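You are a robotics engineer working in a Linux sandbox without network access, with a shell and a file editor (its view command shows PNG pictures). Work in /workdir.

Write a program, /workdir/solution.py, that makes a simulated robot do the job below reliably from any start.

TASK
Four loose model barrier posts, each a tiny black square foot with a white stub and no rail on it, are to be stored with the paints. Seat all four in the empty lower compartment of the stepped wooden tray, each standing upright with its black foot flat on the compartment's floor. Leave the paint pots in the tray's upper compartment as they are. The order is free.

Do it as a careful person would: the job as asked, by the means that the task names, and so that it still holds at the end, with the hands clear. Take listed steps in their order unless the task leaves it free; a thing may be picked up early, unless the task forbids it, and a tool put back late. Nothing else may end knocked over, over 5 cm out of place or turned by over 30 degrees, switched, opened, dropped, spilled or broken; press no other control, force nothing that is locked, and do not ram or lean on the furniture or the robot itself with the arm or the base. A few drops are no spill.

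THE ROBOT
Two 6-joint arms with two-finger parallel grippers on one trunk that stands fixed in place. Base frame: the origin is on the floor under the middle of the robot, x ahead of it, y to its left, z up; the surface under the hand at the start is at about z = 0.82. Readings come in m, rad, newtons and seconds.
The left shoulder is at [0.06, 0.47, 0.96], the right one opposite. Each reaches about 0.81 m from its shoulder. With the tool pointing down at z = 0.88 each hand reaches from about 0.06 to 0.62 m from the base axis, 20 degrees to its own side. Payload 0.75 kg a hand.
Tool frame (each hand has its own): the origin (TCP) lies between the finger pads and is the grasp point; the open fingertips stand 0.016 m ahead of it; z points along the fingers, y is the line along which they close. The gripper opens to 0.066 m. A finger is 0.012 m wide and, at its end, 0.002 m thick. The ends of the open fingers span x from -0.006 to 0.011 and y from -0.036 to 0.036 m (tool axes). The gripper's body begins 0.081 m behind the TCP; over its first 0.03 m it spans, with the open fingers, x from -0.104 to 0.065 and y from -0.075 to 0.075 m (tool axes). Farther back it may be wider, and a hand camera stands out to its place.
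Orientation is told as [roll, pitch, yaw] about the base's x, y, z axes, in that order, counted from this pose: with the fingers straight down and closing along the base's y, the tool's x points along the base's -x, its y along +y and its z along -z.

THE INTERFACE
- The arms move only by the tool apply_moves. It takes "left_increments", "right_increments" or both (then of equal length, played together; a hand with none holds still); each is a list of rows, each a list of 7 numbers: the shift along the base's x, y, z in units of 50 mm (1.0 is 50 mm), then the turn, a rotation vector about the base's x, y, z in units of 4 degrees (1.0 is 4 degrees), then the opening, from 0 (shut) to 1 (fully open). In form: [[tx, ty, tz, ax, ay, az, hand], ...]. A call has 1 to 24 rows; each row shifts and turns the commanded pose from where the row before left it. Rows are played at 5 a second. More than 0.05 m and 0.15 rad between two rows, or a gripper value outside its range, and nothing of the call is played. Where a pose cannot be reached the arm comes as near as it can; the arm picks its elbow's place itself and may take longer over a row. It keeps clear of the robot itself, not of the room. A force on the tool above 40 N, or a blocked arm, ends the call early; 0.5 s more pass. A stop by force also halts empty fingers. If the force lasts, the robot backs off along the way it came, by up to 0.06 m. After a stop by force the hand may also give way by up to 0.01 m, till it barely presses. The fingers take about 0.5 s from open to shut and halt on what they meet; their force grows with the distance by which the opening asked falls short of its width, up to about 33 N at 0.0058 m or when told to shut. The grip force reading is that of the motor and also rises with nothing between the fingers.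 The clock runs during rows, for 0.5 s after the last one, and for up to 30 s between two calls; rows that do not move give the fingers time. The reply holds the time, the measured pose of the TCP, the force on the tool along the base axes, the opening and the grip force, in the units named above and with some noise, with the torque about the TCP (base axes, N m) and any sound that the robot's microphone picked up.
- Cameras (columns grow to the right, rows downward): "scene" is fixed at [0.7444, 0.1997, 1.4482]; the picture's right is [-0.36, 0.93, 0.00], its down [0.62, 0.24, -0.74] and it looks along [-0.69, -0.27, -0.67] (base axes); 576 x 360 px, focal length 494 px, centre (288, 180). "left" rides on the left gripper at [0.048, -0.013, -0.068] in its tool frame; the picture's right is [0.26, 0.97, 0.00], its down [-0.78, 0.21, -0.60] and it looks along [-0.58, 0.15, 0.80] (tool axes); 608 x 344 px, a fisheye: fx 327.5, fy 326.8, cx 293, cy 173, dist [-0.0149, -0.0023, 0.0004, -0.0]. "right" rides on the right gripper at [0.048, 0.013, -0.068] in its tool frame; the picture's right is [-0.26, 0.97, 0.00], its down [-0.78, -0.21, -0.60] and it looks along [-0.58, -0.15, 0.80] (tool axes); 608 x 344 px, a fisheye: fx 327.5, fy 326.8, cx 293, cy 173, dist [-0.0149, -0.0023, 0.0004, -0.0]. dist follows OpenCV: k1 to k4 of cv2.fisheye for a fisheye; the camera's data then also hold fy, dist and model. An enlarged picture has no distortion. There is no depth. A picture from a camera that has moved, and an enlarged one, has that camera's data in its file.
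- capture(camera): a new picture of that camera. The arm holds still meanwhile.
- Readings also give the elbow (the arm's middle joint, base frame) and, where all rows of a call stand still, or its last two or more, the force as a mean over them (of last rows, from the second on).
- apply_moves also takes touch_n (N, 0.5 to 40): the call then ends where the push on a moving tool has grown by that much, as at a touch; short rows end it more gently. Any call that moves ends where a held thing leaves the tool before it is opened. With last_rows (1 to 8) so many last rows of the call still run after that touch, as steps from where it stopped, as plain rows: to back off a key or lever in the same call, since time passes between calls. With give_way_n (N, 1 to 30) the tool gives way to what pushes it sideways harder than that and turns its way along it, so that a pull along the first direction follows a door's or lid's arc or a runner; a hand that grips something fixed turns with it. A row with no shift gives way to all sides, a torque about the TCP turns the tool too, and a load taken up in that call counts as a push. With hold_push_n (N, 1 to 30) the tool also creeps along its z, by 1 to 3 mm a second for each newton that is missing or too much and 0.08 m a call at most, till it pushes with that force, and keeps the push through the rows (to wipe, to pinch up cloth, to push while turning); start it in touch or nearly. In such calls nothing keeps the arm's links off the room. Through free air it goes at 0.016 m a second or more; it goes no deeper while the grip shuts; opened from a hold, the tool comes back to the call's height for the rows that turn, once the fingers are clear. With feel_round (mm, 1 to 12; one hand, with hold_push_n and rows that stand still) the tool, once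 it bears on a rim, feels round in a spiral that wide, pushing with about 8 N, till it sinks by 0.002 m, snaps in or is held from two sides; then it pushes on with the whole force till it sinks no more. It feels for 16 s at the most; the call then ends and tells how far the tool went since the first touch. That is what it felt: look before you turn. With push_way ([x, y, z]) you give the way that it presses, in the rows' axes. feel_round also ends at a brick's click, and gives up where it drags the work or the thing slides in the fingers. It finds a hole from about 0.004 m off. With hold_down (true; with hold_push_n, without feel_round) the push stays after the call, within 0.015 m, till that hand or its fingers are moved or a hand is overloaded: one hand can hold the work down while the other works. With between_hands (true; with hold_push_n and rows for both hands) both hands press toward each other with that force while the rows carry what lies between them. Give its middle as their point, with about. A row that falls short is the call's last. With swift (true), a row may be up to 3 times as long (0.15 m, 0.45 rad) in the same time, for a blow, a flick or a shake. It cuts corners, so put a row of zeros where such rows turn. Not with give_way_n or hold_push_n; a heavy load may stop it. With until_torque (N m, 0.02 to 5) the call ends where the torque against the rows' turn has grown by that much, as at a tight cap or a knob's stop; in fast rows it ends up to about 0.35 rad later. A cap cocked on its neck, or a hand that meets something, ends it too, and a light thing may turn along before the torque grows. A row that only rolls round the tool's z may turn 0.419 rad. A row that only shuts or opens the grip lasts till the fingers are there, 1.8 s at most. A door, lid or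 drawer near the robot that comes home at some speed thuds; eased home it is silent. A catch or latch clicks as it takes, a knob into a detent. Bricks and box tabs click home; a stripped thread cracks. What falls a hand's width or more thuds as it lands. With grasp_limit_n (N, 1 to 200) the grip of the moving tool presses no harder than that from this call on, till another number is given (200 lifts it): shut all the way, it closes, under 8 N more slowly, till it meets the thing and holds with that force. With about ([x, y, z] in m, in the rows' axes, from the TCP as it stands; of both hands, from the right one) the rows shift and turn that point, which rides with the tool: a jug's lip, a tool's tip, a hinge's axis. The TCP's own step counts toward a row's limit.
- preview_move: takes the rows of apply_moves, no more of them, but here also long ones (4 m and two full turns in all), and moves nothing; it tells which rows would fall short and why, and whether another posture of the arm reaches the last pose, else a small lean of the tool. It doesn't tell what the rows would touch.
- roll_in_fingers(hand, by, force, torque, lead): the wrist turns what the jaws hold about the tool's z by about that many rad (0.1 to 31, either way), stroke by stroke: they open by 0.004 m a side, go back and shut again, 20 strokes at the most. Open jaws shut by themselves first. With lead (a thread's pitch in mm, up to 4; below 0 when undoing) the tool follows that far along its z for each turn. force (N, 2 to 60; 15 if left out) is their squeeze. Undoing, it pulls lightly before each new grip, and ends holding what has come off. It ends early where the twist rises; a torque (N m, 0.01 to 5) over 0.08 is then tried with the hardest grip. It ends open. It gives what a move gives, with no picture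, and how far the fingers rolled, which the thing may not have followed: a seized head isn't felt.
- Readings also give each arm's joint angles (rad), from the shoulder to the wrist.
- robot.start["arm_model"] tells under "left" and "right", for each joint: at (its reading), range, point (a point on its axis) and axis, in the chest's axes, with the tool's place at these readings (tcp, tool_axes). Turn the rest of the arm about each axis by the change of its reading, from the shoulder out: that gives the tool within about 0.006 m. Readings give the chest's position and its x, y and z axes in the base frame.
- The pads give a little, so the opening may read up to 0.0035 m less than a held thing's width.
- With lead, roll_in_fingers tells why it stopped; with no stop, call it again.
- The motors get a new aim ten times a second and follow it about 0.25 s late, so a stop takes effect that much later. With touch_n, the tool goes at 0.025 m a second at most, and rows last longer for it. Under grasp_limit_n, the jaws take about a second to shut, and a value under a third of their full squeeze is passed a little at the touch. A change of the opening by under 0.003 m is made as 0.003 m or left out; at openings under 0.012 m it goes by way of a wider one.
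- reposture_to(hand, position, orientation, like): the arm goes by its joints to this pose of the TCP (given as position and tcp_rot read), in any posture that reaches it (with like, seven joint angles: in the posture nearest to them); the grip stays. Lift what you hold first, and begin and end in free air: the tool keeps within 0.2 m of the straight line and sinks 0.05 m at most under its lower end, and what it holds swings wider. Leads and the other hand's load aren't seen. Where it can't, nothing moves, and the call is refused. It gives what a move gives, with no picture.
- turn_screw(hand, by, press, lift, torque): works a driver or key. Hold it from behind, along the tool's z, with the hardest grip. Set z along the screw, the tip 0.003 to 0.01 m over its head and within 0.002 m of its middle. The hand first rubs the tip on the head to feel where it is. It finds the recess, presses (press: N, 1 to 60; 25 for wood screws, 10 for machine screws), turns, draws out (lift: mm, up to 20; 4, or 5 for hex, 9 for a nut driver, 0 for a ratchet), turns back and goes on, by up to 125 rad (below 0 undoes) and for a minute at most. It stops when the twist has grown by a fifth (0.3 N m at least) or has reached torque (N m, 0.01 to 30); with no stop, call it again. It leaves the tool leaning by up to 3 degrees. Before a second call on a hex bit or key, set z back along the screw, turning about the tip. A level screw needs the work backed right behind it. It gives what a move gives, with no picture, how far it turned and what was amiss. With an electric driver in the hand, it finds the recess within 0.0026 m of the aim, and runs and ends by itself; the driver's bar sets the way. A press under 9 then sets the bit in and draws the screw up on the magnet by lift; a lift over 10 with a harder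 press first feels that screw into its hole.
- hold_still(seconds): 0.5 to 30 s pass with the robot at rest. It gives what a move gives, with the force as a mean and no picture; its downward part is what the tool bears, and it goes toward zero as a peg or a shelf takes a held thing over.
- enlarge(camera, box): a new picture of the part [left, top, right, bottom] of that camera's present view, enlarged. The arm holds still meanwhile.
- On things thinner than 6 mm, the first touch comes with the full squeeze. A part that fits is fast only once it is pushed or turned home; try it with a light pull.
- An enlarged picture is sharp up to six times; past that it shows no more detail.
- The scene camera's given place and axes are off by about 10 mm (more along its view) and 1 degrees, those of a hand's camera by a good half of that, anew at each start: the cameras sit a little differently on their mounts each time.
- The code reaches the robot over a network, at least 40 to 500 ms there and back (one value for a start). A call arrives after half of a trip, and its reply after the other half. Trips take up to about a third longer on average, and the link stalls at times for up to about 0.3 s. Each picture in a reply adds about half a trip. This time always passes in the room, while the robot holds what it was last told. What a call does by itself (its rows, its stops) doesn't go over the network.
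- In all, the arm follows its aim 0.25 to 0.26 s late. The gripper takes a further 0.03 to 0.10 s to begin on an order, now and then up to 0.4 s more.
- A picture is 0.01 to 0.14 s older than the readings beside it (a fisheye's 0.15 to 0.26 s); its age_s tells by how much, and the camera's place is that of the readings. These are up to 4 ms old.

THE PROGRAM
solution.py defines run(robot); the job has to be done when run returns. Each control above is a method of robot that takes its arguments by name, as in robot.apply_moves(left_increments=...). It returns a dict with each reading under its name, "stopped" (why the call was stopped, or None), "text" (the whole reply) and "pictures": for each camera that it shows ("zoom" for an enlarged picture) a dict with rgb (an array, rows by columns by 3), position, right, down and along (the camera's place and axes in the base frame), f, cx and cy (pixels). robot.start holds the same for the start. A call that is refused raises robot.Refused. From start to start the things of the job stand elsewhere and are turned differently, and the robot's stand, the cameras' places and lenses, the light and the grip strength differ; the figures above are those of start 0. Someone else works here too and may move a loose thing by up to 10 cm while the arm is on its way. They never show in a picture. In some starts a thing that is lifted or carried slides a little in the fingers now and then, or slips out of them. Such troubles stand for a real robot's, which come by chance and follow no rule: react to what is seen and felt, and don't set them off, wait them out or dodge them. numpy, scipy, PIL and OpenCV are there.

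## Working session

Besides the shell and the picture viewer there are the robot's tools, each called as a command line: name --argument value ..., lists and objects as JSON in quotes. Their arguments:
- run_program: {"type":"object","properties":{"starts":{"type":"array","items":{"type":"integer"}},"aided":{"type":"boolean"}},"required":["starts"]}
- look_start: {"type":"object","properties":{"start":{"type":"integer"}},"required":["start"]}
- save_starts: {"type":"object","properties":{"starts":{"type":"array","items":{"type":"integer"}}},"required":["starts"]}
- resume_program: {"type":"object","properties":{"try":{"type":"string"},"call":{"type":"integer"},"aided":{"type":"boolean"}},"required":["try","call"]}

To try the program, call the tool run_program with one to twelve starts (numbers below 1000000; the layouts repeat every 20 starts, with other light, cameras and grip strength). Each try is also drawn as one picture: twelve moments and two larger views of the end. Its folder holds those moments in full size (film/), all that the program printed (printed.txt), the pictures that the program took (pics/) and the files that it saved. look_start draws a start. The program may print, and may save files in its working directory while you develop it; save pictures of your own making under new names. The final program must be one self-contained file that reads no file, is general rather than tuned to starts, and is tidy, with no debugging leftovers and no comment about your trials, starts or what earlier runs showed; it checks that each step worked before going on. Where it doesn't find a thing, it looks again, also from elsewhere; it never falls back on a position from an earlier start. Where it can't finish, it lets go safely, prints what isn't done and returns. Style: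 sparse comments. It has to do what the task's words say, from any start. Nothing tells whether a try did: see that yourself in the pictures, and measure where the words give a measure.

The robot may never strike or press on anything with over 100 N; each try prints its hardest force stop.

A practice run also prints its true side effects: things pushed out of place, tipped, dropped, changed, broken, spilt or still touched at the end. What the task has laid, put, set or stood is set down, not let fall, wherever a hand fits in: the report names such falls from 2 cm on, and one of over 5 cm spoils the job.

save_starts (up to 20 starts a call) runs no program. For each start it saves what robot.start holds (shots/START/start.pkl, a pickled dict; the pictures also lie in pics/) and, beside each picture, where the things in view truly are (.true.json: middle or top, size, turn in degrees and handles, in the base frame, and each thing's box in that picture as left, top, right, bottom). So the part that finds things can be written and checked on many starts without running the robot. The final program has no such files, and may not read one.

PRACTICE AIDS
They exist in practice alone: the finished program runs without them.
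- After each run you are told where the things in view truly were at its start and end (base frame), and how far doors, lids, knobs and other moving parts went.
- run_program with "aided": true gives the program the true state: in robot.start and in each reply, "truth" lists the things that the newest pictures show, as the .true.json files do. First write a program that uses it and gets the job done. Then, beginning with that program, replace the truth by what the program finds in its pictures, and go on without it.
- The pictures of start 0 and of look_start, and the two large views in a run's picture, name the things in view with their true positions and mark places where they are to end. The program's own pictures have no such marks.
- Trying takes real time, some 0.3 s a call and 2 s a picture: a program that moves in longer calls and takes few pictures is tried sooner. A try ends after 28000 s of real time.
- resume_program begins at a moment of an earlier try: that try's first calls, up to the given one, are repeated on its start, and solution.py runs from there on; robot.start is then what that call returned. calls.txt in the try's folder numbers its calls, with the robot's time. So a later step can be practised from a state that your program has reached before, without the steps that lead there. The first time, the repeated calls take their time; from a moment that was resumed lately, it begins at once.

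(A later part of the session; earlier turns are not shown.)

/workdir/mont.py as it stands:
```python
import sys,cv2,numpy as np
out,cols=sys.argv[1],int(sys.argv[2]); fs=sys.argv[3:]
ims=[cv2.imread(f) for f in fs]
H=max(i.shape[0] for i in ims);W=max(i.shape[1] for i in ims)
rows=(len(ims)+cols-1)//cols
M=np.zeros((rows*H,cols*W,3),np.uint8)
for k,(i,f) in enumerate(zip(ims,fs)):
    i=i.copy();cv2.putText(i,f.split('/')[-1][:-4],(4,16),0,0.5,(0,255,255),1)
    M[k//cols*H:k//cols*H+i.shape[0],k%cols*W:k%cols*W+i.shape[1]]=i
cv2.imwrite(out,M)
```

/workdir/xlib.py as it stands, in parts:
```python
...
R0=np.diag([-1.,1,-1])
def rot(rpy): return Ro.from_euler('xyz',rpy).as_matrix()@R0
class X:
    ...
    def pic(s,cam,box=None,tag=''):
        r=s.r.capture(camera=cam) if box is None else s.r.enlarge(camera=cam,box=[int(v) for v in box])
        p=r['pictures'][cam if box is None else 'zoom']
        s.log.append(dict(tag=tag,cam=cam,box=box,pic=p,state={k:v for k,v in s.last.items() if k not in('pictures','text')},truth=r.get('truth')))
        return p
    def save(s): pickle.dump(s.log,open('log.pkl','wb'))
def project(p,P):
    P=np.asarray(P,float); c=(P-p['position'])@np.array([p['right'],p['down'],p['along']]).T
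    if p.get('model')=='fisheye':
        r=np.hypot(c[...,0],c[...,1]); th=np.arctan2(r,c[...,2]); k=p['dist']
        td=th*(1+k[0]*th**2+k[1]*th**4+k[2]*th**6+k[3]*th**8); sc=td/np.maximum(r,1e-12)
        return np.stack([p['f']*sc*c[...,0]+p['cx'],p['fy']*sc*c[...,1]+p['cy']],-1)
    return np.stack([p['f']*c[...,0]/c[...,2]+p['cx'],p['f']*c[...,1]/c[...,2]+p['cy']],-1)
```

View /tmp/a.png

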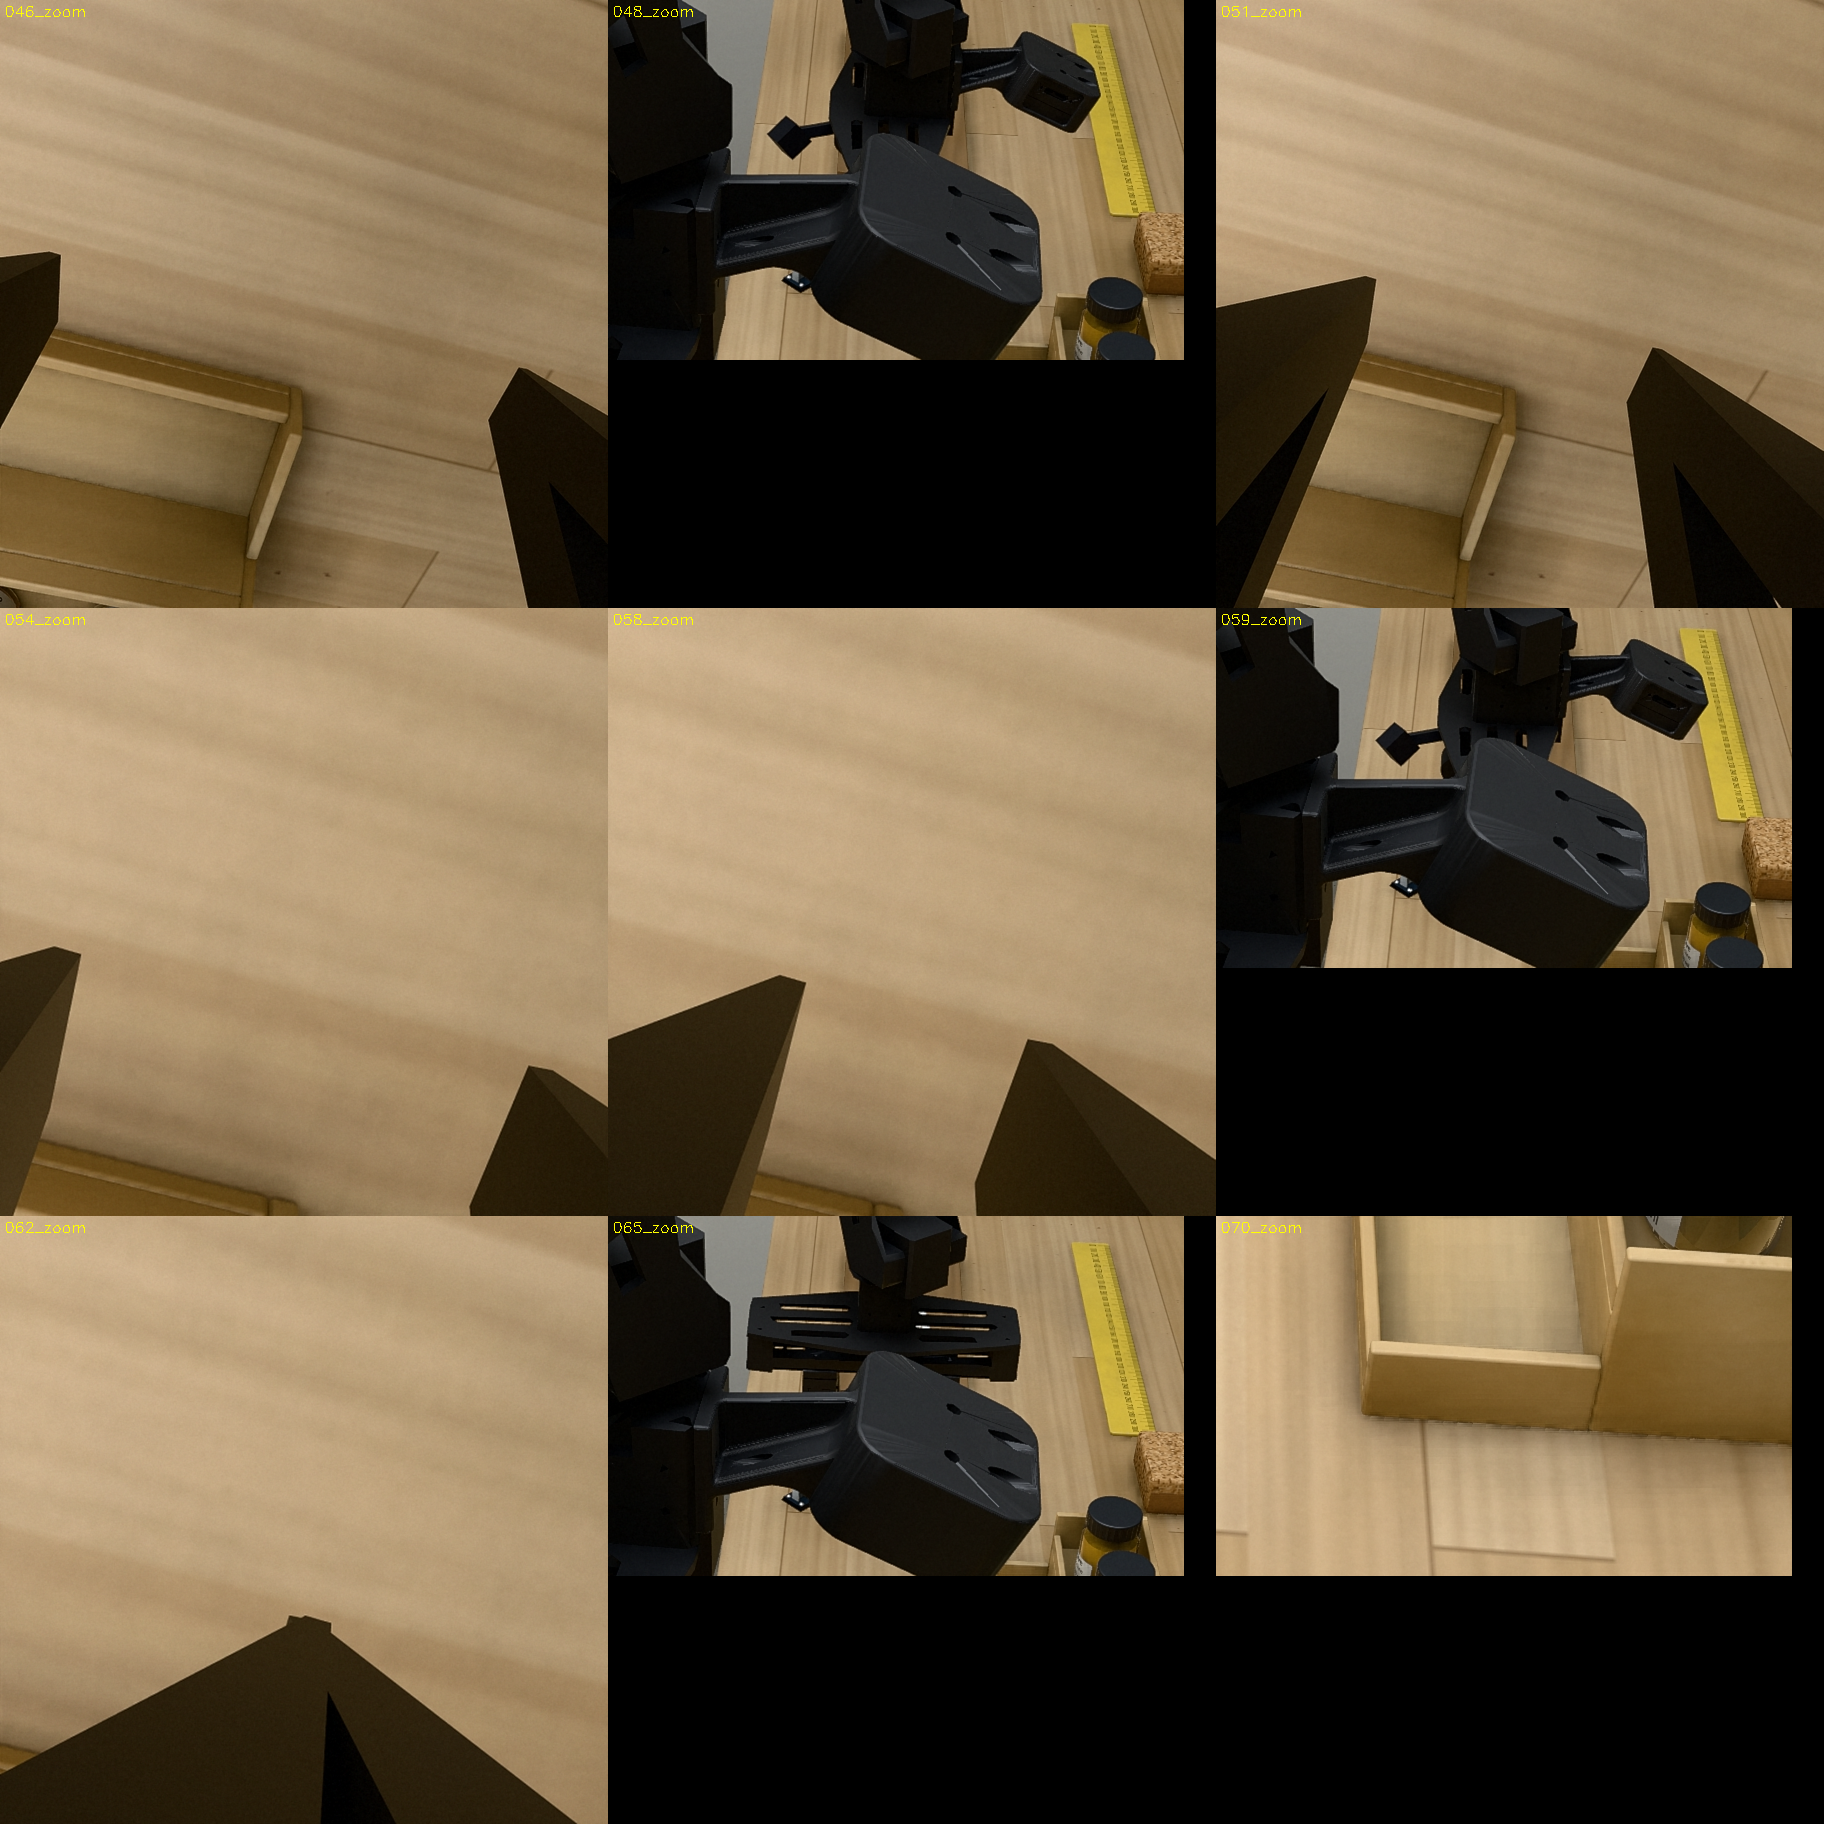

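```bash
cd /workdir; cat > e2.py <<'E'
def run(robot):
    x=X(robot)
    rng=np.random.default_rng(1)
    L=[]
    def go(h,*a,**k):
        r=x.go(h,*a,**k); L.append((h,x.cmd[h][0].copy(),x.cmd[h][1].copy(),{k:v for k,v in r.items() if k not in('pictures','text','truth')}))
    x.go('right',[0.2,-0.35,1.1],[0,0,0])
    for h,P,rp in [('left',[0.33,0.1,0.93],[0,0,0]),('left',[0.3,0.25,0.9],[0,0,-60]),('right',[0.35,-0.1,0.95],[0,-10,0])]:
        if h=='right': x.go('left',[0.2,0.35,1.1],[0,0,0])
        go(h,P,rp)
        d=np.zeros(6)
        for i in range(45):
            if i%3==0: v=rng.normal(size=6)*[.003,.003,.003,.7,.7,.7]-0.15*d
            d=d+v
            go(h,P+d[:3],rp+d[3:],pad=(4 if i%10==9 else 0))
    pickle.dump((robot.start['arm_model'],L),open('mv.pkl','wb'))
E
cat xlib.py e2.py > solution.py
```

```text
(no output)
```

run_program --starts '[8]' --aided true

```text
start 8: the program ran to its end; ended at 152 s after 140 calls; force stops 0; side effects: none; picture: runs/005_start8/film.png
truly, at the start (base frame, m): barrier post middle [0.29, 0.224, 0.829], turned 137.0 degrees; paint rack front row top [0.424, 0.0, 0.824], turned -90.0 degrees; barrier post middle [0.343, -0.01, 0.829], turned 108.0 degrees; barrier post middle [0.286, 0.026, 0.829], turned 178.0 degrees; barrier post middle [0.258, -0.015, 0.829], turned 32.0 degrees; dusty sand pot lid middle [0.478, -0.104, 0.908], turned -102.0 degrees; slate blue pot lid middle [0.478, -0.052, 0.908], turned -79.0 degrees; dusty sand paint pot middle [0.477, -0.104, 0.885], turned -102.0 degrees; moss green pot lid middle [0.478, 0.0, 0.908], turned -86.0 degrees; slate blue paint pot middle [0.477, -0.052, 0.885], turned -79.0 degrees; yellow ochre pot lid middle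 [0.478, 0.104, 0.908], turned -100.0 degrees; moss green paint pot middle [0.477, 0.0, 0.885], turned -86.0 degrees; red oxide pot lid middle [0.478, 0.052, 0.908], turned -93.0 degrees; yellow ochre paint pot middle [0.477, 0.104, 0.885], turned -100.0 degrees; paint rack middle [0.45, 0.0, 0.852], turned -90.0 degrees; red oxide paint pot middle [0.477, 0.052, 0.885], turned -93.0 degrees
truly, at the end (base frame, m): barrier post middle [0.29, 0.224, 0.829], turned 137.0 degrees; paint rack front row top [0.424, 0.0, 0.824], turned -90.0 degrees; barrier post middle [0.343, -0.01, 0.829], turned 108.0 degrees; barrier post middle [0.286, 0.026, 0.829], turned 178.0 degrees; barrier post middle [0.258, -0.015, 0.829], turned 32.0 degrees; dusty sand pot lid middle [0.478, -0.104, 0.908], turned -102.0 degrees; dusty sand paint pot middle [0.477, -0.104, 0.885], turned -102.0 degrees; slate blue pot lid middle [0.478, -0.052, 0.908], turned -79.0 degrees; slate blue paint pot middle [0.477, -0.052, 0.885], turned -79.0 degrees; moss green pot lid middle [0.478, 0.0, 0.908], turned -86.0 degrees; moss green paint pot middle [0.477, 0.0, 0.885], turned -86.0 degrees; paint rack middle [0.45, 0.0, 0.852], turned -90.0 degrees; red oxide pot lid middle [0.478, 0.052, 0.908], turned -93.0 degrees; red oxide paint pot middle [0.477, 0.052, 0.885], turned -93.0 degrees; yellow ochre pot lid middle [0.478, 0.104, 0.908], turned -100.0 degrees; yellow ochre paint pot middle [0.477, 0.104, 0.885], turned -100.0 degrees
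438 -0.1055  0.9403] err mm [-3.401  -3.5047  5.5423] rot err [-0.03 -0.2   0.34] F [-4.8, -5.6, 1.4] gap 0.0661 0.0 None []
right t 137.1 cmd [ 0.3469 -0.1032  0.9363] err mm [-3.6316 -3.0947  5.3077] rot err [ 0.2  -0.31  0.25] F [-3.2, -2.9, 2.4] gap 0.0661 0.1 None []
right t 138.0 cmd [ 0.3477 -0.1033  0.939 ] err mm [-4.179  -4.0401  4.2437] rot err [ 0.1  -0.65  0.35] F [-10.8, -14.0, -4.0] gap 0.0661 0.0 None []
right t 139.0 cmd [ 0.3484 -0.1033  0.9416] err mm [-4.9265 -3.7854  3.9796] rot err [ 0.27 -0.49  0.31] F [-11.5, -14.8, -4.0] gap 0.0661 0.1 None []
right t 140.0 cmd [ 0.3492 -0.1034  0.9443] err mm [-4.7739 -3.9308  4.3156] rot err [ 0.14 -0.59  0.29] F [-11.4, -15.8, -3.8] gap 0.0661 0.0 None []
right t 140.9 cmd [ 0.3447 -0.101   0.9441] err mm [ 0.0211 -2.8927  4.4227] rot err [ 0.39 -0.33 -0.12] F [5.4, 7.0, 4.9] gap 0.0661 0.1 None []
right t 141.9 cmd [ 0.3402 -0.0986  0.9439] err mm [-0.3838 -2.8546  0.1298] rot err [-0.1  0.2  0.1] F [8.6, 11.1, 3.9] gap 0.0661 0.1 None []
right t 142.8 cmd [ 0.3357 -0.0963  0.9437] err mm [-0.4887 -2.7165 -3.7632] rot err [-0.59  0.67 -0.15] F [10.1, 14.0, 2.4] gap 0.0661 0.0 None []
right t 143.8 cmd [ 0.3386 -0.0991  0.9466] err mm [-2.1727 -1.6191 -7.7499] rot err [-0.86  0.72 -0.12] F [10.9, 18.3, -0.3] gap 0.0661 0.0 None []
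right t 144.8 cmd [ 0.3415 -0.1019  0.9496] err mm [-2.8568 -0.3217 -8.7367] rot err [-0.91  0.82  0.07] F [9.8, 15.9, -0.1] gap 0.0661 0.0 None []
right t 145.8 cmd [ 0.3443 -0.1047  0.9526] err mm [-2.7408 -0.1242 -8.0234] rot err [-0.73  0.8   0.35] F [10.2, 16.2, -0.1] gap 0.0661 0.0 None []
right t 147.5 cmd [ 0.3465 -0.1047  0.9496] err mm [-3.1248 -1.5383 -7.9423] rot err [-1.06  0.95  0.55] F [10.2, 17.8, 0.9] gap 0.0661 0.1 None []
right t 148.5 cmd [ 0.3487 -0.1046  0.9467] err mm [-2.9088 -1.9525 -7.8613] rot err [-0.88  0.7   0.56] F [10.4, 16.9, 0.4] gap 0.0661 0.0 None []
right t 149.4 cmd [ 0.3509 -0.1046  0.9437] err mm [-2.3928 -2.2666 -7.4802] rot err [-1.09  0.68  0.43] F [10.3, 17.6, 0.3] gap 0.0661 0.1 None []
right t 150.4 cmd [ 0.3509 -0.108   0.9447] err mm [-2.4774 -0.9784 -8.5121] rot err [-0.83  0.16  0.29] F [9.1, 13.5, -2.1] gap 0.0661 0.0 None []
right t 151.3 cmd [ 0.3509 -0.1114  0.9457] err mm [-3.2621 -2.6903 -9.6441] rot err [-1.26  0.42  0.11] F [1.0, 3.5, -6.0] gap 0.0661 0.1 None []
right t 152.3 cmd [ 0.3508 -0.1148  0.9468] err mm [ -4.3467  -2.8021 -11.2761] rot err [-1.48  0.39  0.33] F [-0.7, 2.9, -8.0] gap 0.0661 0.0 None []
```

```bash
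cd /workdir; python3 -c "import matplotlib; print(matplotlib.__version__)"; cat > /tmp/k.py <<'E'
import sys; sys.path.insert(0,'/workdir')
from xlib import *
am,L=pickle.load(open('/workdir/runs/005_start8/mv.pkl','rb'))
J=[0,1,3,4,5,6]
def fk(m,q):
    R=np.eye(3);t=np.zeros(3);ax=[];pt=[]
    for k,j in enumerate(J):
        a=np.array(m['axis'][j]);a=a/np.linalg.norm(a);p=np.array(m['point'][j])
        ax.append(R@a);pt.append(R@p+t)
        Q=Ro.from_rotvec(a*(q[k]-m['at'][j])).as_matrix()
        t=t+R@(p-Q@p);R=R@Q
    P=R@m['tcp']+t; Rt=R@np.array(m['tool_axes']).T
    Jm=np.array([np.r_[np.cross(a,P-p),a] for a,p in zip(ax,pt)]).T
    return P+[0,0,0.96],Rt,Jm
E=[];Q=[]
for h,p,R,r in L:
    q=np.array(r[h+'_joint angles'])[J]
    P,Rt,Jm=fk(am[h],q)
    e=np.r_[r[h+'_position']-p,Ro.from_matrix(rot(r[h+'_tcp_rot'])@R.T).as_rotvec()]
    dq=np.linalg.solve(Jm,e)
    E.append(dq);Q.append(q)
    if len(E)%20==0: print((P-r[h+'_position'])*1e3,np.degrees(Ro.from_matrix(rot(r[h+'_tcp_rot'])@Rt.T).as_rotvec()))
E=np.array(E)*1e3;Q=np.array(Q)*1e3
C=Q-E
for i in range(1,46): print(i,np.round(C[i]-C[i-1]).astype(int),'\t',np.round(Q[i]-Q[i-1]).astype(int),'\t',np.round(E[i],1))
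for a in range(3): print(E[a*46:a*46+46].min(0),E[a*46:a*46+46].max(0))
np.savez('/tmp/k.npz',E=E,Q=Q,C=C)
E
python3 /tmp/k.py
```

```text
[-0.3196 -0.1241  0.4879] [0.0098 0.0217 0.0023]
[ 0.0252 -0.2526  0.0449] [ 0.0585 -0.0157  0.0319]
[-0.0777  0.0135 -0.0378] [-0.0595 -0.0004  0.0617]
[ 0.0258  0.4401 -0.1907] [-0.0467 -0.0005  0.0183]
[ 0.4618 -0.1877  0.3322] [ 0.0334 -0.022   0.0865]
[-0.0545  0.0284 -0.0766] [-0.0964 -0.0761 -0.0483]
1 [-13  -7  11  19  -6 -14] 	 [-6  4 11 14 -9 -2] 	 [  2.5 -14.4  10.8  -4.9  -3.8   7.4]
2 [-11 -11  12  16 -11  -9] 	 [-11   0   8  17  -9 -12] 	 [ 2.7 -3.5  6.8 -4.2 -1.6  4.9]
3 [-16  -9  13  21  -8 -16] 	 [-16   0  16  19 -10 -19] 	 [ 2.9  5.1 10.2 -5.7 -3.5  1.7]
4 [ 8 -4  2 -8  8 16] 	 [ 0 -2  2 -1  3 10] 	 [-4.6  7.1 10.6  1.7 -8.8 -4.4]
5 [  9  -3   1 -13   5  13] 	 [  9   0   0 -13   0  12] 	 [ -4.3   9.7   9.8   1.6 -14.3  -5.2]
6 [  7  -3   3 -11   5  17] 	 [  9   0   3 -12   5  23] 	 [ -2.5  12.6  10.1   0.2 -14.7   0.9]
7 [ 8  8 -4 -7  4  1] 	 [ 7  0  2 -5  7  0] 	 [ -3.9   4.3  16.2   2.6 -11.7  -0.1]
8 [10  7 -6 -8  3  3] 	 [ 8 -2 -2 -5  6  0] 	 [-5.5 -4.4 20.6  5.3 -8.5 -3.5]
9 [10  8 -3 -9  2  4] 	 [ 11   0   0 -11   1   5] 	 [ -4.4 -12.   24.    3.   -9.3  -2.6]
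10 [-4  6 -9 16  8  3] 	 [  0   2 -14   7  14   7] 	 [  0.1 -15.6  18.7  -6.1  -3.6   1. ]
11 [-2  3 -6 15  7  5] 	 [ 0  0 -2 18  2  2] 	 [  2.4 -18.8  22.4  -2.8  -8.6  -2.2]
12 [-2  3 -5 16  5  4] 	 [-2  2 -5 14  5  7] 	 [  2.4 -19.8  22.4  -4.7  -8.5   0.7]
13 [ 19  -1   3  -1 -10  16] 	 [14  0 -1  1  0 14] 	 [ -2.7 -18.6  18.7  -2.8   1.2  -1.4]
14 [18 -1  3 -2 -9 17] 	 [ 19   0   0  -1 -15  19] 	 [ -2.  -17.9  15.9  -1.8  -4.7   0.4]
15 [19  0  1 -2 -8 16] 	 [18  0  0  0  0 18] 	 [ -3.2 -17.6  15.1  -0.2   3.5   2.1]
16 [-13  38 -58 -14  44  -6] 	 [ -7  33 -46 -11  29  -2] 	 [  2.8 -22.7  26.7   2.7 -11.6   6.5]
17 [-13  42 -64 -14  46  -5] 	 [-14  40 -61 -16  47  -7] 	 [  1.5 -24.5  29.8   1.2 -10.8   4.1]
18 [-13  40 -66 -13  50  -7] 	 [-12  42 -65 -15  46  -9] 	 [  2.4 -22.7  30.5  -0.6 -14.8   2. ]
19 [ 12 -12  15 -14 -22   1] 	 [  5   3  -1  -9 -14   0] 	 [-5.1 -7.5 14.1  4.6 -7.3  0.7]
20 [ 11 -11  14 -13 -21  -2] 	 [ 16   0  10 -21 -19  -2] 	 [-0.2  3.9 10.1 -3.6 -5.   1. ]
21 [ 10 -13  19 -14 -25   2] 	 [  8   0  14 -12 -18   4] 	 [-1.9 16.9  4.7 -1.7  2.4  3.4]
22 [ -4  -4   6   5  -5 -11] 	 [  0   0   9   3 -10  -7] 	 [ 2.4 20.8  7.9 -3.8 -2.5  7.2]
23 [-2 -3  7  6 -4 -9] 	 [ -1  -1   7   4  -4 -11] 	 [ 3.7 22.9  8.  -5.3 -2.1  5.7]
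24 [ -5  -4   6   6  -7 -10] 	 [ -6  -7  10   9 -12 -15] 	 [ 3.  19.5 12.1 -2.5 -7.1  1. ]
25 [-15 -18  25  14 -10 -24] 	 [-17 -16  21  14  -5 -23] 	 [ 1.3 21.2  8.2 -2.7 -2.6  2.1]
26 [-19 -16  23  18 -13 -27] 	 [-18 -16  21  19 -13 -24] 	 [ 2.5 21.5  6.  -2.2 -2.8  5. ]
27 [-19 -16  22  17 -11 -27] 	 [-19 -19  25  14 -13 -25] 	 [ 2.6 18.8  8.7 -5.4 -5.3  6.9]
28 [  7   1 -11 -17  -1  12] 	 [ 0 -2  1 -7  0  2] 	 [-4.1 16.1 20.2  4.2 -4.  -2.9]
29 [  6   3 -14 -17   2   9] 	 [  7  -1 -10 -18   0  12] 	 [-3.6 11.7 24.2  3.1 -6.1 -0.1]
30 [  6   3 -12 -16   1  15] 	 [  5   0 -12 -14   0  11] 	 [-4.7  9.2 24.5  4.8 -6.8 -3.8]
31 [ -6  -9  31  12 -28 -15] 	 [ -1   0  12   9 -23  -6] 	 [-0.1 17.9  5.7  1.3 -1.5  5.1]
32 [ -7  -9  29  15 -22 -11] 	 [ -4  -6  30   9 -23 -14] 	 [ 2.7 20.8  6.9 -4.9 -2.5  2.3]
33 [ -8  -8  28  14 -26 -13] 	 [ -7 -10  31  12 -28 -10] 	 [ 3.7 18.5  9.7 -7.3 -4.5  5.4]
34 [-6  8  4  8  7 -9] 	 [ -8   0   4  14   2 -14] 	 [ 2.1 10.9  9.9 -1.7 -9.5  0.4]
35 [-5  8  0  5 10 -5] 	 [-7 -2  1  7  9 -2] 	 [  0.2   1.   11.3   0.4 -11.    3.6]
36 [-7  8  2  8  5 -8] 	 [-4  0  5  3  1 -3] 	 [  3.3  -7.3  14.2  -4.7 -15.1   8.2]
37 [ 10 -12   7 -18  10   2] 	 [  4   0   2 -12  13  -4] 	 [ -2.9   4.4   9.2   0.9 -12.4   2. ]
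38 [ 11 -10   5 -18   9   1] 	 [  8   0   2 -12  12  -2] 	 [-5.8 14.9  6.   6.5 -8.9 -0.9]
39 [ 11 -11   7 -15   8   3] 	 [ 12 -10  12 -19   3   2] 	 [ -4.6  16.2  10.8   2.9 -14.2  -1.5]
40 [ 10  -5  -2 -17  -5  10] 	 [ 11  -6   2 -18   2   7] 	 [-3.6 15.6 15.1  1.6 -6.9 -4.7]
41 [ 11  -6  -3 -18  -8  11] 	 [  9  -3   0 -14  -2  12] 	 [-5.5 18.8 18.4  5.3 -1.4 -3.4]
42 [  9  -4  -4 -14  -4  10] 	 [ 10  -4   0 -17  -7   9] 	 [-4.3 18.4 22.3  2.4 -4.4 -4.4]
43 [-13   7  -4  12   2   3] 	 [-7 -1 -2  9  0  4] 	 [ 2.1 10.4 24.3 -1.  -6.4 -3.3]
44 [-13   9  -5  12   4   1] 	 [-16   0  -7  14   2   1] 	 [-0.7  1.5 22.5  0.9 -8.2 -3.3]
45 [-14   8  -6  14   4   1] 	 [-12   0  -2  10   0   0] 	 [  1.3  -6.7  26.4  -2.8 -11.8  -4.4]
[ -5.7835 -25.0504   4.7274  -7.3395 -15.1351  -5.2059] [ 3.7284 22.8746 30.5408  6.5086  3.5036  8.1623]
[-19.5422 -26.7999 -13.1558  12.4159   6.6902 -37.4169] [ -8.1474  14.6586  16.8857  30.1401  32.4711 -16.9514]
[ -5.9472 -28.7626  -2.511  -10.7298 -11.5679 -12.7341] [ 8.4229 16.0922 31.2533  9.2658 11.4258  7.228 ]Traceback (most recent call last):
  File "<string>", line 1, in <module>
    import matplotlib; print(matplotlib.__version__)
    ^^^^^^^^^^^^^^^^^
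ModuleNotFoundError: No module named 'matplotlib'
```

```bash
cd /workdir; sed -n '45,56p;90,97p' runs/005_start8/printed.txt | cut -c1-150; cat >> /tmp/k.py <<'E'
print()
for i in range(46,138,2): print(i,np.round(C[i]-C[i-1]).astype(int),'\t',np.round(Q[i]-Q[i-1]).astype(int),'\t',np.round(E[i],1))
E
python3 /tmp/k.py | tail -46
```

```text
left t 48.8 cmd [0.3298 0.103  0.9307] err mm [ -4.2962   4.739  -11.5415] rot err [ 1.36  0.9  -0.34] F [-3.0, 2.6, -7.8] gap 0.0661 0.1 None []
left t 49.7 cmd [0.333  0.1048 0.9284] err mm [-2.8514  4.1624 -7.051 ] rot err [ 0.7   0.58 -0.15] F [-6.2, 8.4, -7.5] gap 0.0661 0.1 None []
left t 50.7 cmd [0.3361 0.1067 0.926 ] err mm [-3.1066  4.0857 -4.4604] rot err [ 0.45  0.15 -0.39] F [-4.5, 5.5, -4.7] gap 0.0661 0.2 None []
left t 53.3 cmd [0.3  0.25 0.9 ] err mm [-1.9  1.  -1.1] rot err [0.28 1.69 0.02] F [12.2, -11.8, -1.5] gap 0.0661 0.0 None []
left t 54.2 cmd [0.3026 0.2508 0.8997] err mm [-4.5287  3.5305 -1.0155] rot err [-0.17  1.66 -0.1 ] F [-4.7, 2.2, -6.8] gap 0.0661 0.0 None []
left t 55.1 cmd [0.3053 0.2515 0.8994] err mm [-4.4575  2.8611  3.169 ] rot err [-0.65  1.32  0.11] F [-9.8, 6.6, -3.4] gap 0.0661 0.1 None []
left t 56.1 cmd [0.3079 0.2523 0.8991] err mm [-3.9862  2.6916  4.3535] rot err [-0.82  1.23  0.27] F [-12.2, 9.1, -2.2] gap 0.0661 0.1 None []
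left t 57.1 cmd [0.3063 0.2521 0.895 ] err mm [-0.4873  1.9389  7.0015] rot err [-0.76  1.03 -0.27] F [5.9, -4.0, 5.7] gap 0.0661 0.1 None []
left t 58.2 cmd [0.3047 0.2518 0.8909] err mm [0.1116 1.9861 5.6495] rot err [-0.71  1.08 -0.05] F [6.8, -3.4, 4.9] gap 0.0661 0.0 None []
left t 59.1 cmd [0.3031 0.2516 0.8867] err mm [0.4105 1.5334 5.2975] rot err [-0.51  1.22 -0.12] F [6.8, -4.9, 4.0] gap 0.0661 0.0 None []
left t 60.1 cmd [0.3022 0.2533 0.8924] err mm [-0.6493  1.6609 -1.6536] rot err [-0.01  1.8   0.53] F [11.7, -11.0, -3.4] gap 0.0661 0.0 None []
left t 61.0 cmd [0.3014 0.2551 0.898 ] err mm [-0.1091  0.5885 -1.7048] rot err [-0.02  1.68  0.14] F [11.0, -11.5, -3.5] gap 0.0661 0.0 None []
left t 97.3 cmd [0.2899 0.2488 0.8943] err mm [-1.3093  2.3491 -1.3432] rot err [0.33 1.67 0.02] F [12.3, -12.2, -0.5] gap 0.0661 0.0 None []
left t 98.4 cmd [0.2864 0.2514 0.8935] err mm [-1.4104  1.6729 -0.8675] rot err [0.1  1.5  0.01] F [12.4, -12.3, -1.7] gap 0.0661 0.2 None []
left t 99.3 cmd [0.2829 0.2541 0.8926] err mm [-0.4114  1.3966 -0.6918] rot err [0.12 1.56 0.01] F [11.2, -11.5, -3.5] gap 0.0661 0.0 None []
left t 100.3 cmd [0.2794 0.2568 0.8917] err mm [-1.2125  1.5204 -1.0161] rot err [ 0.36  1.42 -0.24] F [11.2, -11.5, -2.2] gap 0.0661 0.1 None []
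left t 102.8 cmd [0.2  0.35 1.1 ] err mm [ 0.7  0.2 -1.8] rot err [ 0.12  0.57 -0.52] F [-0.2, -1.2, -9.6] gap 0.0661 0.1 None []
right t 105.8 cmd [ 0.35 -0.1   0.95] err mm [-4.5 -5.8  4.3] rot err [-0.11  0.2  -0.02] F [-8.5, -13.9, -2.6] gap 0.0661 0.1 None []
right t 106.8 cmd [ 0.3515 -0.0995  0.9472] err mm [-2.0791  0.0165  4.3967] rot err [ 0.38 -0.42  0.  ] F [3.7, 7.9, 4.3] gap 0.0661 0.1 None []
right t 107.7 cmd [ 0.353  -0.099   0.9444] err mm [-2.2582 -0.467   1.9933] rot err [-0.13 -0.11 -0.03] F [4.9, 10.3, 4.6] gap 0.0661 0.1 None []
46 [ -186  -357   610    17  -253 -1210] 	 [ -195  -339   575    38  -218 -1223] 	 [ -8.1  10.9  -9.   18.1  23.5 -17. ]
48 [ -5  12 -13  -3  14 -33] 	 [ -5   0 -14   0  17 -30] 	 [-12.  -15.    7.5  26.5  17.6 -23.5]
50 [  3  -3  20  -1 -31  27] 	 [  0   0   5  -4 -21  16] 	 [-16.4 -14.   -8.7  23.9  28.1 -33.1]
52 [  4  -4  21   1 -32  26] 	 [  5   0  17   0 -28  26] 	 [-17.   -6.1 -12.9  24.2  29.6 -32. ]
54 [ -4 -23   8   1   3 -20] 	 [ -2 -21   5   0   2 -24] 	 [-13.3  14.7 -11.8  23.2  19.4 -23.2]
56 [ -9  19 -15   0  -3  12] 	 [-6 -2  0  0  0  9] 	 [ -9.8  -9.3   6.6  23.   19.3 -25.9]
58 [ -7  21 -18   2  -1   9] 	 [ -7  21 -20   2   0  14] 	 [-13.8 -23.2   9.5  28.2  22.7 -32.2]
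60 [  5  -7  16   1 -19  14] 	 [  5   0  10   2 -12  14] 	 [-18.3  -8.  -13.2  26.7  32.5 -34.7]
62 [ 14  49 -40 -18  29   8] 	 [ 16  26 -16 -21  14  18] 	 [-16.6 -24.5  12.4  27.1  12.9 -26.7]
64 [ 12  47 -42 -17  31   5] 	 [ 10  50 -45 -12  33   1] 	 [-17.2 -24.1  13.6  29.7  10.  -29.4]
66 [ -4 -30  34  19 -15  -4] 	 [ -5 -26  35  21 -18  -7] 	 [-12.7  10.3  -4.5  23.9  18.7 -26.4]
68 [ -7 -11   7  13   2 -27] 	 [ -7 -12   9  12  -2 -23] 	 [-12.6   9.4  -4.1  22.4  19.1 -25.2]
70 [ -7 -12   3  15   6 -28] 	 [-12 -14   5  21   7 -33] 	 [-14.7   7.8  -3.8  24.1  14.9 -24. ]
72 [ 20   6  -4 -28  -9  41] 	 [ 20   0   0 -26 -14  37] 	 [-19.5  -5.6   4.6  29.4  23.  -37.4]
74 [ -3   2 -10  -2  14 -14] 	 [  0   0   0   0  -1 -10] 	 [-11.8 -14.5  15.9  26.8  10.2 -22.4]
76 [ -6   3  -8   1   9 -19] 	 [ -6   2 -10   0  10 -16] 	 [-12.3 -17.2   7.1  25.2  18.8 -21.8]
78 [-13   6  -1  20  -8   3] 	 [-14   7  -2  24  -5   0] 	 [-11.3 -22.3  11.5  21.8  22.4 -29.4]
80 [10 -1 16 -7 -5  7] 	 [ 4  3 -2 -1 -3  9] 	 [-18.1 -20.   -5.7  25.9  24.6 -26.5]
82 [ 9  0 16 -5 -5  6] 	 [10  0 14 -5 -5  5] 	 [-18.  -20.9  -8.7  27.1  24.8 -30.5]
84 [  6  -8 -15 -14  39  17] 	 [  5   0 -13 -12  42  14] 	 [-18.3  -5.9  12.1  25.5   9.8 -31.6]
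86 [ -2 -12   8   4 -11  -1] 	 [ 1 -2 -2  0 -2  4] 	 [-14.6   9.5   1.6  21.4  19.6 -24.7]
88 [  0 -11   9   6 -11  -4] 	 [  0 -16   9   2 -14   0] 	 [-12.1  10.   -6.6  17.7  21.3 -21.6]
90 [-9 -8 14 19 -3 -6] 	 [-11  -5  10  19   0  -7] 	 [-12.8  10.8  -9.6  18.2  20.8 -22.3]
92 [ 210  323 -660 -178  184 1260] 	 [ 218  287 -629 -188  169 1278] 	 [  0.1 -25.4  23.5   2.1   5.5  -0.8]
94 [-14  -7  19  31 -36 -10] 	 [-14   0  16  30 -30 -10] 	 [ 4.8 -6.9  3.8 -3.7  4.3  6. ]
96 [  9   0   9 -18  -4  -3] 	 [  3  -2   9 -11  -8  -5] 	 [-2.5 -0.9  4.1  2.1 -0.4  4.5]
98 [ 13   0  12 -17  -6  -1] 	 [ 13   0  12 -21  -5   0] 	 [-4.3 -0.3  5.4  4.6  1.9  0.6]
100 [-12   1 -13  -3  41 -13] 	 [-15   0 -10   0  40 -23] 	 [  2.9  -4.6  26.    2.6 -10.8  -4.2]
102 [ -1 -26  16   2 -24  -4] 	 [  0  -9   2   0 -19  -5] 	 [ 1.9  9.4 11.1  3.  -4.3 -2.8]
104 [ -2 -26  16   2 -23  -8] 	 [ -4 -24  12   3 -17 -14] 	 [ 2.4 16.1 -1.4  0.3  9.  -1.6]
106 [ 10  -3  26  -3 -37  18] 	 [ 10  -4  26  -1 -36  17] 	 [-5.9 11.4  4.5  5.5  2.5 -8.1]
108 [  4  18 -28 -12  37  24] 	 [  5   0   2 -16  14  27] 	 [ -2.3  -7.6  27.6  -0.4 -11.4  -2.5]
110 [  2  17 -27  -9  34  16] 	 [  4  14 -29 -14  37  19] 	 [ -0.7 -25.8  26.   -3.9  -8.1  -0.9]
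112 [ 5  2 -2  0  3 -8] 	 [ 4  2 -2  0  1 -8] 	 [ -4.7 -24.1  23.4  -1.8  -7.6  -1. ]
114 [ 11   1  -1 -17   0  10] 	 [ 11   1  -2 -12   2   3] 	 [ -3.3 -25.7  22.4   3.8  -6.   -4.1]
116 [  7   3   1 -17  -1  11] 	 [ 10   0   0 -25   0  17] 	 [ -2.2 -27.2  18.4   1.7  -3.2  -6.9]
118 [ 2 -8  3  5  8 25] 	 [ 0  0  0  9 11 21] 	 [-2.7 -9.2 10.3 -0.9 -3.7 -6.2]
120 [ -3  12  -3   1 -15   5] 	 [ 2  0  2  0 -2  4] 	 [  0.5 -10.9  11.8  -2.2   8.4  -8.7]
122 [ -6  12  -4   2 -15   1] 	 [ -5  10   0   2 -21   5] 	 [  4.  -23.8  18.2  -2.9  -0.2   0.6]
124 [ -9  22 -47  19  61 -24] 	 [ -9  21 -44  24  58 -25] 	 [  6.1 -28.7  31.3  -5.3 -10.8   3.9]
126 [ 11 -10  19  -5 -19   5] 	 [  1   2   0   2 -13   0] 	 [ -3.2 -17.1  11.8  -1.1  -3.5  -0.3]
128 [ 12 -12  21  -4 -22   5] 	 [ 12   0  16  -2 -16   7] 	 [-4.1  4.8  4.5  4.8  5.2 -3.7]
130 [ -4  -7   5 -13   0  -8] 	 [ -2  -3   2 -12   0  -9] 	 [ 3.4 15.3  5.2  3.5  0.8  1.2]
132 [  0  -3  18 -13 -28  18] 	 [ -1  -4  19 -13 -23  13] 	 [ 2.  11.8  7.5  5.   3.4 -9.9]
134 [  0  -3  18 -14 -31  18] 	 [  0  -1  14 -16 -25  19] 	 [ 1.6 10.   9.1  0.4  2.  -6.7]
136 [-13  -5  -2  19  17 -16] 	 [-13  -4   0  19  23 -14] 	 [ 5.4 10.5 17.1 -7.5 -4.1  6.7]
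```

```bash
cd /workdir; cat > e3.py <<'E'
def run(robot):
    x=X(robot)
    sc=robot.start['pictures']['scene']
    x.go('right',[0.2,-0.35,1.1],[0,0,0])
    P=np.array([0.33,0.13,1.0])
    for g,rp in [(1,[0,0,0]),(0.2,[0,0,0])]:
        pass
    # tool y along the scene camera's view, tool z down in the picture
    al=P-sc['position']; al/=np.linalg.norm(al)
    z=sc['down']-al*(sc['down']@al); z/=np.linalg.norm(z)
    for name,R in [('side',np.array([np.cross(-al,z),-al,z]).T),('front',np.array([al,np.cross(z,al),z]).T)]:
        rpy=np.degrees(Ro.from_matrix(R@R0).as_euler('xyz')); print(name,rpy)
        r=x.go('left',P,rpy,g=0.2,pad=2)
        u=project(sc,np.array(r['left_position'])-rot(r['left_tcp_rot'])[:,2]*0.055); x.pic('scene',[u[0]-112,u[1]-70,u[0]+112,u[1]+70],tag=name)
        u=project(sc,np.array(r['left_position'])); x.pic('scene',[u[0]-48,u[1]-35,u[0]+48,u[1]+25],tag=name)
    x.go('left',[0.3,0.17,1.0],[0,0,0],g=0.5)
    post=np.array([0.313,0.17,0.829])
    for z,yaw,pitch in [(0.95,0,0),(0.9,0,0),(0.875,0,0),(0.875,-41,0),(0.875,49,0),(0.88,49,-20),(0.88,-80,20)]:
        x.go('left',[post[0],post[1],z],[0,pitch,yaw],pad=2)
        p=x.pic('left',tag='full')
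        u=project(p,post); 
        x.pic('left',[u[0]-70,max(0,u[1]-70),u[0]+70,max(0,u[1]-70)+140],tag='post')
    for p,yaw in [([0.3,0.0,1.0],0),([0.33,0.1,0.95],0),([0.33,-0.08,0.95],0),([0.37,0.07,0.95],-80),([0.374,0.05,0.89],0)]:
        x.go('left',[x.cmd['left'][0][0],x.cmd['left'][0][1],0.98],g=1)
        x.go('left',[p[0],p[1],0.98],[0,0,yaw])
        x.go('left',p,pad=2)
        x.pic('left',tag='trayfull')
        x.pic('left',[140,0,460,320],tag='tray')
    x.go('left',g=0.18,pad=2)
    x.pic('left',tag='trayfull')
    x.go('left',[0.374,0.05,1.0])
    x.save()
E
cat xlib.py e3.py > solution.py
```

```text
(no output)
```

run_program --starts '[4]' --aided true

```text
start 4: the program ran to its end; ended at 82 s after 57 calls; force stops 0; side effects: none; picture: runs/006_start4/film.png
truly, at the start (base frame, m): barrier post middle [0.32, 0.267, 0.829], turned 160.0 degrees; paint rack front row top [0.374, 0.0, 0.824], turned -90.0 degrees; barrier post middle [0.313, 0.17, 0.829], turned -131.0 degrees; barrier post middle [0.318, 0.035, 0.829], turned -91.0 degrees; barrier post middle [0.293, -0.093, 0.829], turned 125.0 degrees; slate blue pot lid middle [0.428, -0.052, 0.908], turned -79.0 degrees; moss green pot lid middle [0.428, 0.0, 0.908], turned -86.0 degrees; dusty sand pot lid middle [0.428, -0.104, 0.908], turned -102.0 degrees; red oxide pot lid middle [0.428, 0.052, 0.908], turned -93.0 degrees; slate blue paint pot middle [0.427, -0.052, 0.885], turned -79.0 degrees; moss green paint pot middle [0.427, 0.0, 0.885], turned -86.0 degrees; dusty sand paint pot middle [0.427, -0.104, 0.885], turned -102.0 degrees; red oxide paint pot middle [0.427, 0.052, 0.885], turned -93.0 degrees; yellow ochre pot lid middle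 [0.428, 0.104, 0.908], turned -100.0 degrees; paint rack middle [0.4, 0.0, 0.852], turned -90.0 degrees; yellow ochre paint pot middle [0.427, 0.104, 0.885], turned -100.0 degrees
truly, at the end (base frame, m): barrier post middle [0.32, 0.267, 0.829], turned 160.0 degrees; paint rack front row top [0.374, 0.0, 0.824], turned -90.0 degrees; barrier post middle [0.313, 0.17, 0.829], turned -131.0 degrees; barrier post middle [0.318, 0.035, 0.829], turned -91.0 degrees; barrier post middle [0.293, -0.093, 0.829], turned 125.0 degrees; yellow ochre pot lid middle [0.428, 0.104, 0.908], turned -100.0 degrees; red oxide pot lid middle [0.428, 0.052, 0.908], turned -93.0 degrees; yellow ochre paint pot middle [0.427, 0.104, 0.885], turned -100.0 degrees; red oxide paint pot middle [0.427, 0.052, 0.885], turned -93.0 degrees; moss green pot lid middle [0.428, 0.0, 0.908], turned -86.0 degrees; moss green paint pot middle [0.427, 0.0, 0.885], turned -86.0 degrees; slate blue pot lid middle [0.428, -0.052, 0.908], turned -79.0 degrees; paint rack middle [0.4, 0.0, 0.852], turned -90.0 degrees; slate blue paint pot middle [0.427, -0.052, 0.885], turned -79.0 degrees; dusty sand pot lid middle [0.428, -0.104, 0.908], turned -102.0 degrees; dusty sand paint pot middle [0.427, -0.104, 0.885], turned -102.0 degrees
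truly, parts that move: drying box power key slides from 0 (shut) to 2 (open) mm: -0 at the start, -0 to -0 on the way, -0 at the end
, 10.3, -0.7] gap 0.0329 0.1 None []
left t 35.3 cmd [0.313 0.17  0.88 ] err mm [-2.2  3.8  2.5] rot err [ 0.87 -0.4   0.09] F [-7.2, 13.2, -1.1] gap 0.0329 0.0 None []
left t 41.8 cmd [0.313 0.17  0.88 ] err mm [-2.4  3.6  1.8] rot err [-0.32  0.76  0.88] F [-9.0, 13.6, -1.2] gap 0.0329 0.0 None []
left t 44.6 cmd [0.313 0.17  0.98 ] err mm [ -2.4   3.3 -12.9] rot err [1.3  1.86 0.68] F [-1.6, 1.0, -7.9] gap 0.0658 0.1 None []
left t 47.8 cmd [0.3  0.   0.98] err mm [-2.5  4.6 -1. ] rot err [ 0.69 -0.17 -0.11] F [-10.5, 21.8, -5.4] gap 0.0658 0.1 None []
left t 49.4 cmd [0.3 0.  1. ] err mm [-1.2  2.7 -1.4] rot err [ 0.17 -0.57  0.  ] F [-12.3, 27.1, -9.1] gap 0.0658 0.2 None []
left t 51.6 cmd [0.3  0.   0.98] err mm [-1.4  2.8 -2. ] rot err [ 0.4 -0.4  0. ] F [6.8, -11.6, 7.2] gap 0.0658 0.0 None []
left t 53.3 cmd [0.33 0.1  0.98] err mm [ -0.4   0.1 -10.7] rot err [1.37 0.23 0.11] F [11.7, -18.1, 4.6] gap 0.0658 0.0 None []
left t 55.0 cmd [0.33 0.1  0.95] err mm [-1.3  2.2 -3.5] rot err [ 0.63 -0.4   0.  ] F [7.5, -9.9, 4.5] gap 0.0658 0.1 None []
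left t 57.5 cmd [0.33 0.1  0.98] err mm [ -2.    3.2 -15.8] rot err [1.78 0.52 0.11] F [-2.3, 1.9, -9.5] gap 0.0658 0.1 None []
left t 59.5 cmd [ 0.33 -0.08  0.98] err mm [-1.4 54.2 -7.7] rot err [ 0.97 -0.11  0.  ] F [1.5, -1.4, 0.7] gap 0.0658 0.1 None []
left t 61.2 cmd [ 0.33 -0.08  0.95] err mm [ -3.8  57.9 -26.1] rot err [ 2.92  0.91 -0.14] F [0.0, 1.8, -5.7] gap 0.0658 0.1 None []
left t 63.5 cmd [ 0.33 -0.08  0.98] err mm [-1.6 54.2 -5.7] rot err [ 0.29 -0.52  0.  ] F [-10.3, 19.5, -6.6] gap 0.0658 0.0 None []
left t 66.8 cmd [0.37 0.07 0.98] err mm [ -2.3  51.8 -11.8] rot err [0.99 1.92 0.32] F [14.2, -16.7, 3.0] gap 0.0658 0.2 None []
left t 68.5 cmd [0.37 0.07 0.95] err mm [-3.6 53.1 -3.3] rot err [0.3  1.28 0.31] F [8.3, -11.3, 4.4] gap 0.0658 0.0 None []
left t 70.9 cmd [0.37 0.07 0.98] err mm [ -3.9  53.9 -16.1] rot err [1.25 2.14 0.21] F [-1.5, 1.9, -9.5] gap 0.0658 0.1 None []
left t 74.2 cmd [0.374 0.05  0.98 ] err mm [-3.8 56.4 -0.7] rot err [ 0.4  -0.4  -0.11] F [-12.1, 15.6, -4.5] gap 0.0658 0.1 None []
left t 76.1 cmd [0.374 0.05  0.89 ] err mm [-2.8 54.2  4.5] rot err [-0.11 -0.8  -0.  ] F [3.9, -3.3, 6.0] gap 0.0658 0.1 None []
left t 79.1 cmd [0.374 0.05  0.89 ] err mm [-3.9 54.2  2.7] rot err [-0.11 -0.69 -0.  ] F [4.2, -3.8, 4.9] gap 0.0119 0.1 None []
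left t 81.5 cmd [0.374 0.05  1.   ] err mm [ -3.4  54.5 -18.8] rot err [1.66 0.8  0.16] F [-1.2, 1.3, -7.9] gap 0.0119 0.1 None []
```

```bash
cd /workdir; head -12 runs/006_start4/printed.txt | cut -c1-150; cd runs/006_start4/pics; ls *.png | tr '\n' ' '; python3 /workdir/mont.py /tmp/a.png 2 $(ls *_zoom.png | head -4);  python3 /workdir/mont.py /tmp/b.png 3 $(ls *_zoom.png | sed -n '6,11p')
```

```text
right t 2.9 cmd [ 0.2  -0.35  1.1 ] err mm [1.9 1.2 4.7] rot err [ 0.29 -0.11  0.23] F [7.3, 7.1, 6.2] gap 0.0661 0.1 None []
side [ 53.9209   2.4627 -90.4996]
left t 7.4 cmd [0.33 0.13 1.  ] err mm [-0.2  1.5  6.3] rot err [-0.45  0.93  0.07] F [0.4, -2.8, 6.7] gap 0.0129 0.2 None []
front [  4.1771 -53.8483  -3.8745]
left t 12.6 cmd [0.33 0.13 1.  ] err mm [-1.6  1.   3.6] rot err [-0.07 -0.52 -0.29] F [0.7, -3.8, 4.3] gap 0.0129 0.1 None []
left t 16.3 cmd [0.3  0.17 1.  ] err mm [-2.5  2.3  0.4] rot err [-0.12 -0.8  -0.12] F [-9.8, 11.0, -7.7] gap 0.0329 0.1 None []
left t 17.9 cmd [0.313 0.17  0.95 ] err mm [-3.2  0.5  6. ] rot err [-0.4  -0.69 -0.  ] F [0.0, -1.7, 6.3] gap 0.0329 0.1 None []
left t 20.8 cmd [0.313 0.17  0.9  ] err mm [-3.2  0.2  6.2] rot err [-0.52 -0.69 -0.  ] F [1.9, -2.7, 6.4] gap 0.0329 0.1 None []
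left t 23.4 cmd [0.313 0.17  0.875] err mm [-2.3  0.4  6.3] rot err [-0.51 -0.69  0.11] F [1.5, -3.4, 6.5] gap 0.0329 0.1 None []
left t 27.1 cmd [0.313 0.17  0.875] err mm [-1.6  1.6  4.1] rot err [-0.77 -0.09 -0.03] F [-1.5, 2.3, 3.1] gap 0.0329 0.0 None []
left t 32.3 cmd [0.313 0.17  0.875] err mm [-2.7  3.6  1.5] rot err [ 1.06 -0.62 -0.12] F [-7.8, 10.3, -0.7] gap 0.0329 0.1 None []
left t 35.3 cmd [0.313 0.17  0.88 ] err mm [-2.2  3.8  2.5] rot err [ 0.87 -0.4   0.09] F [-7.2, 13.2, -1.1] gap 0.0329 0.0 None []
000_left.png 000_right.png 000_scene.png 004_zoom.png 005_zoom.png 008_zoom.png 009_zoom.png 013_left.png 014_zoom.png 016_left.png 017_zoom.png 020_left.png 021_zoom.png 023_left.png 024_zoom.png 027_left.png 028_zoom.png 030_left.png 031_zoom.png 034_left.png 035_zoom.png 040_left.png 041_zoom.png 046_left.png 047_zoom.png 052_left.png 053_zoom.png 058_left.png 059_zoom.png 064_left.png 065_zoom.png 067_left.png 
```

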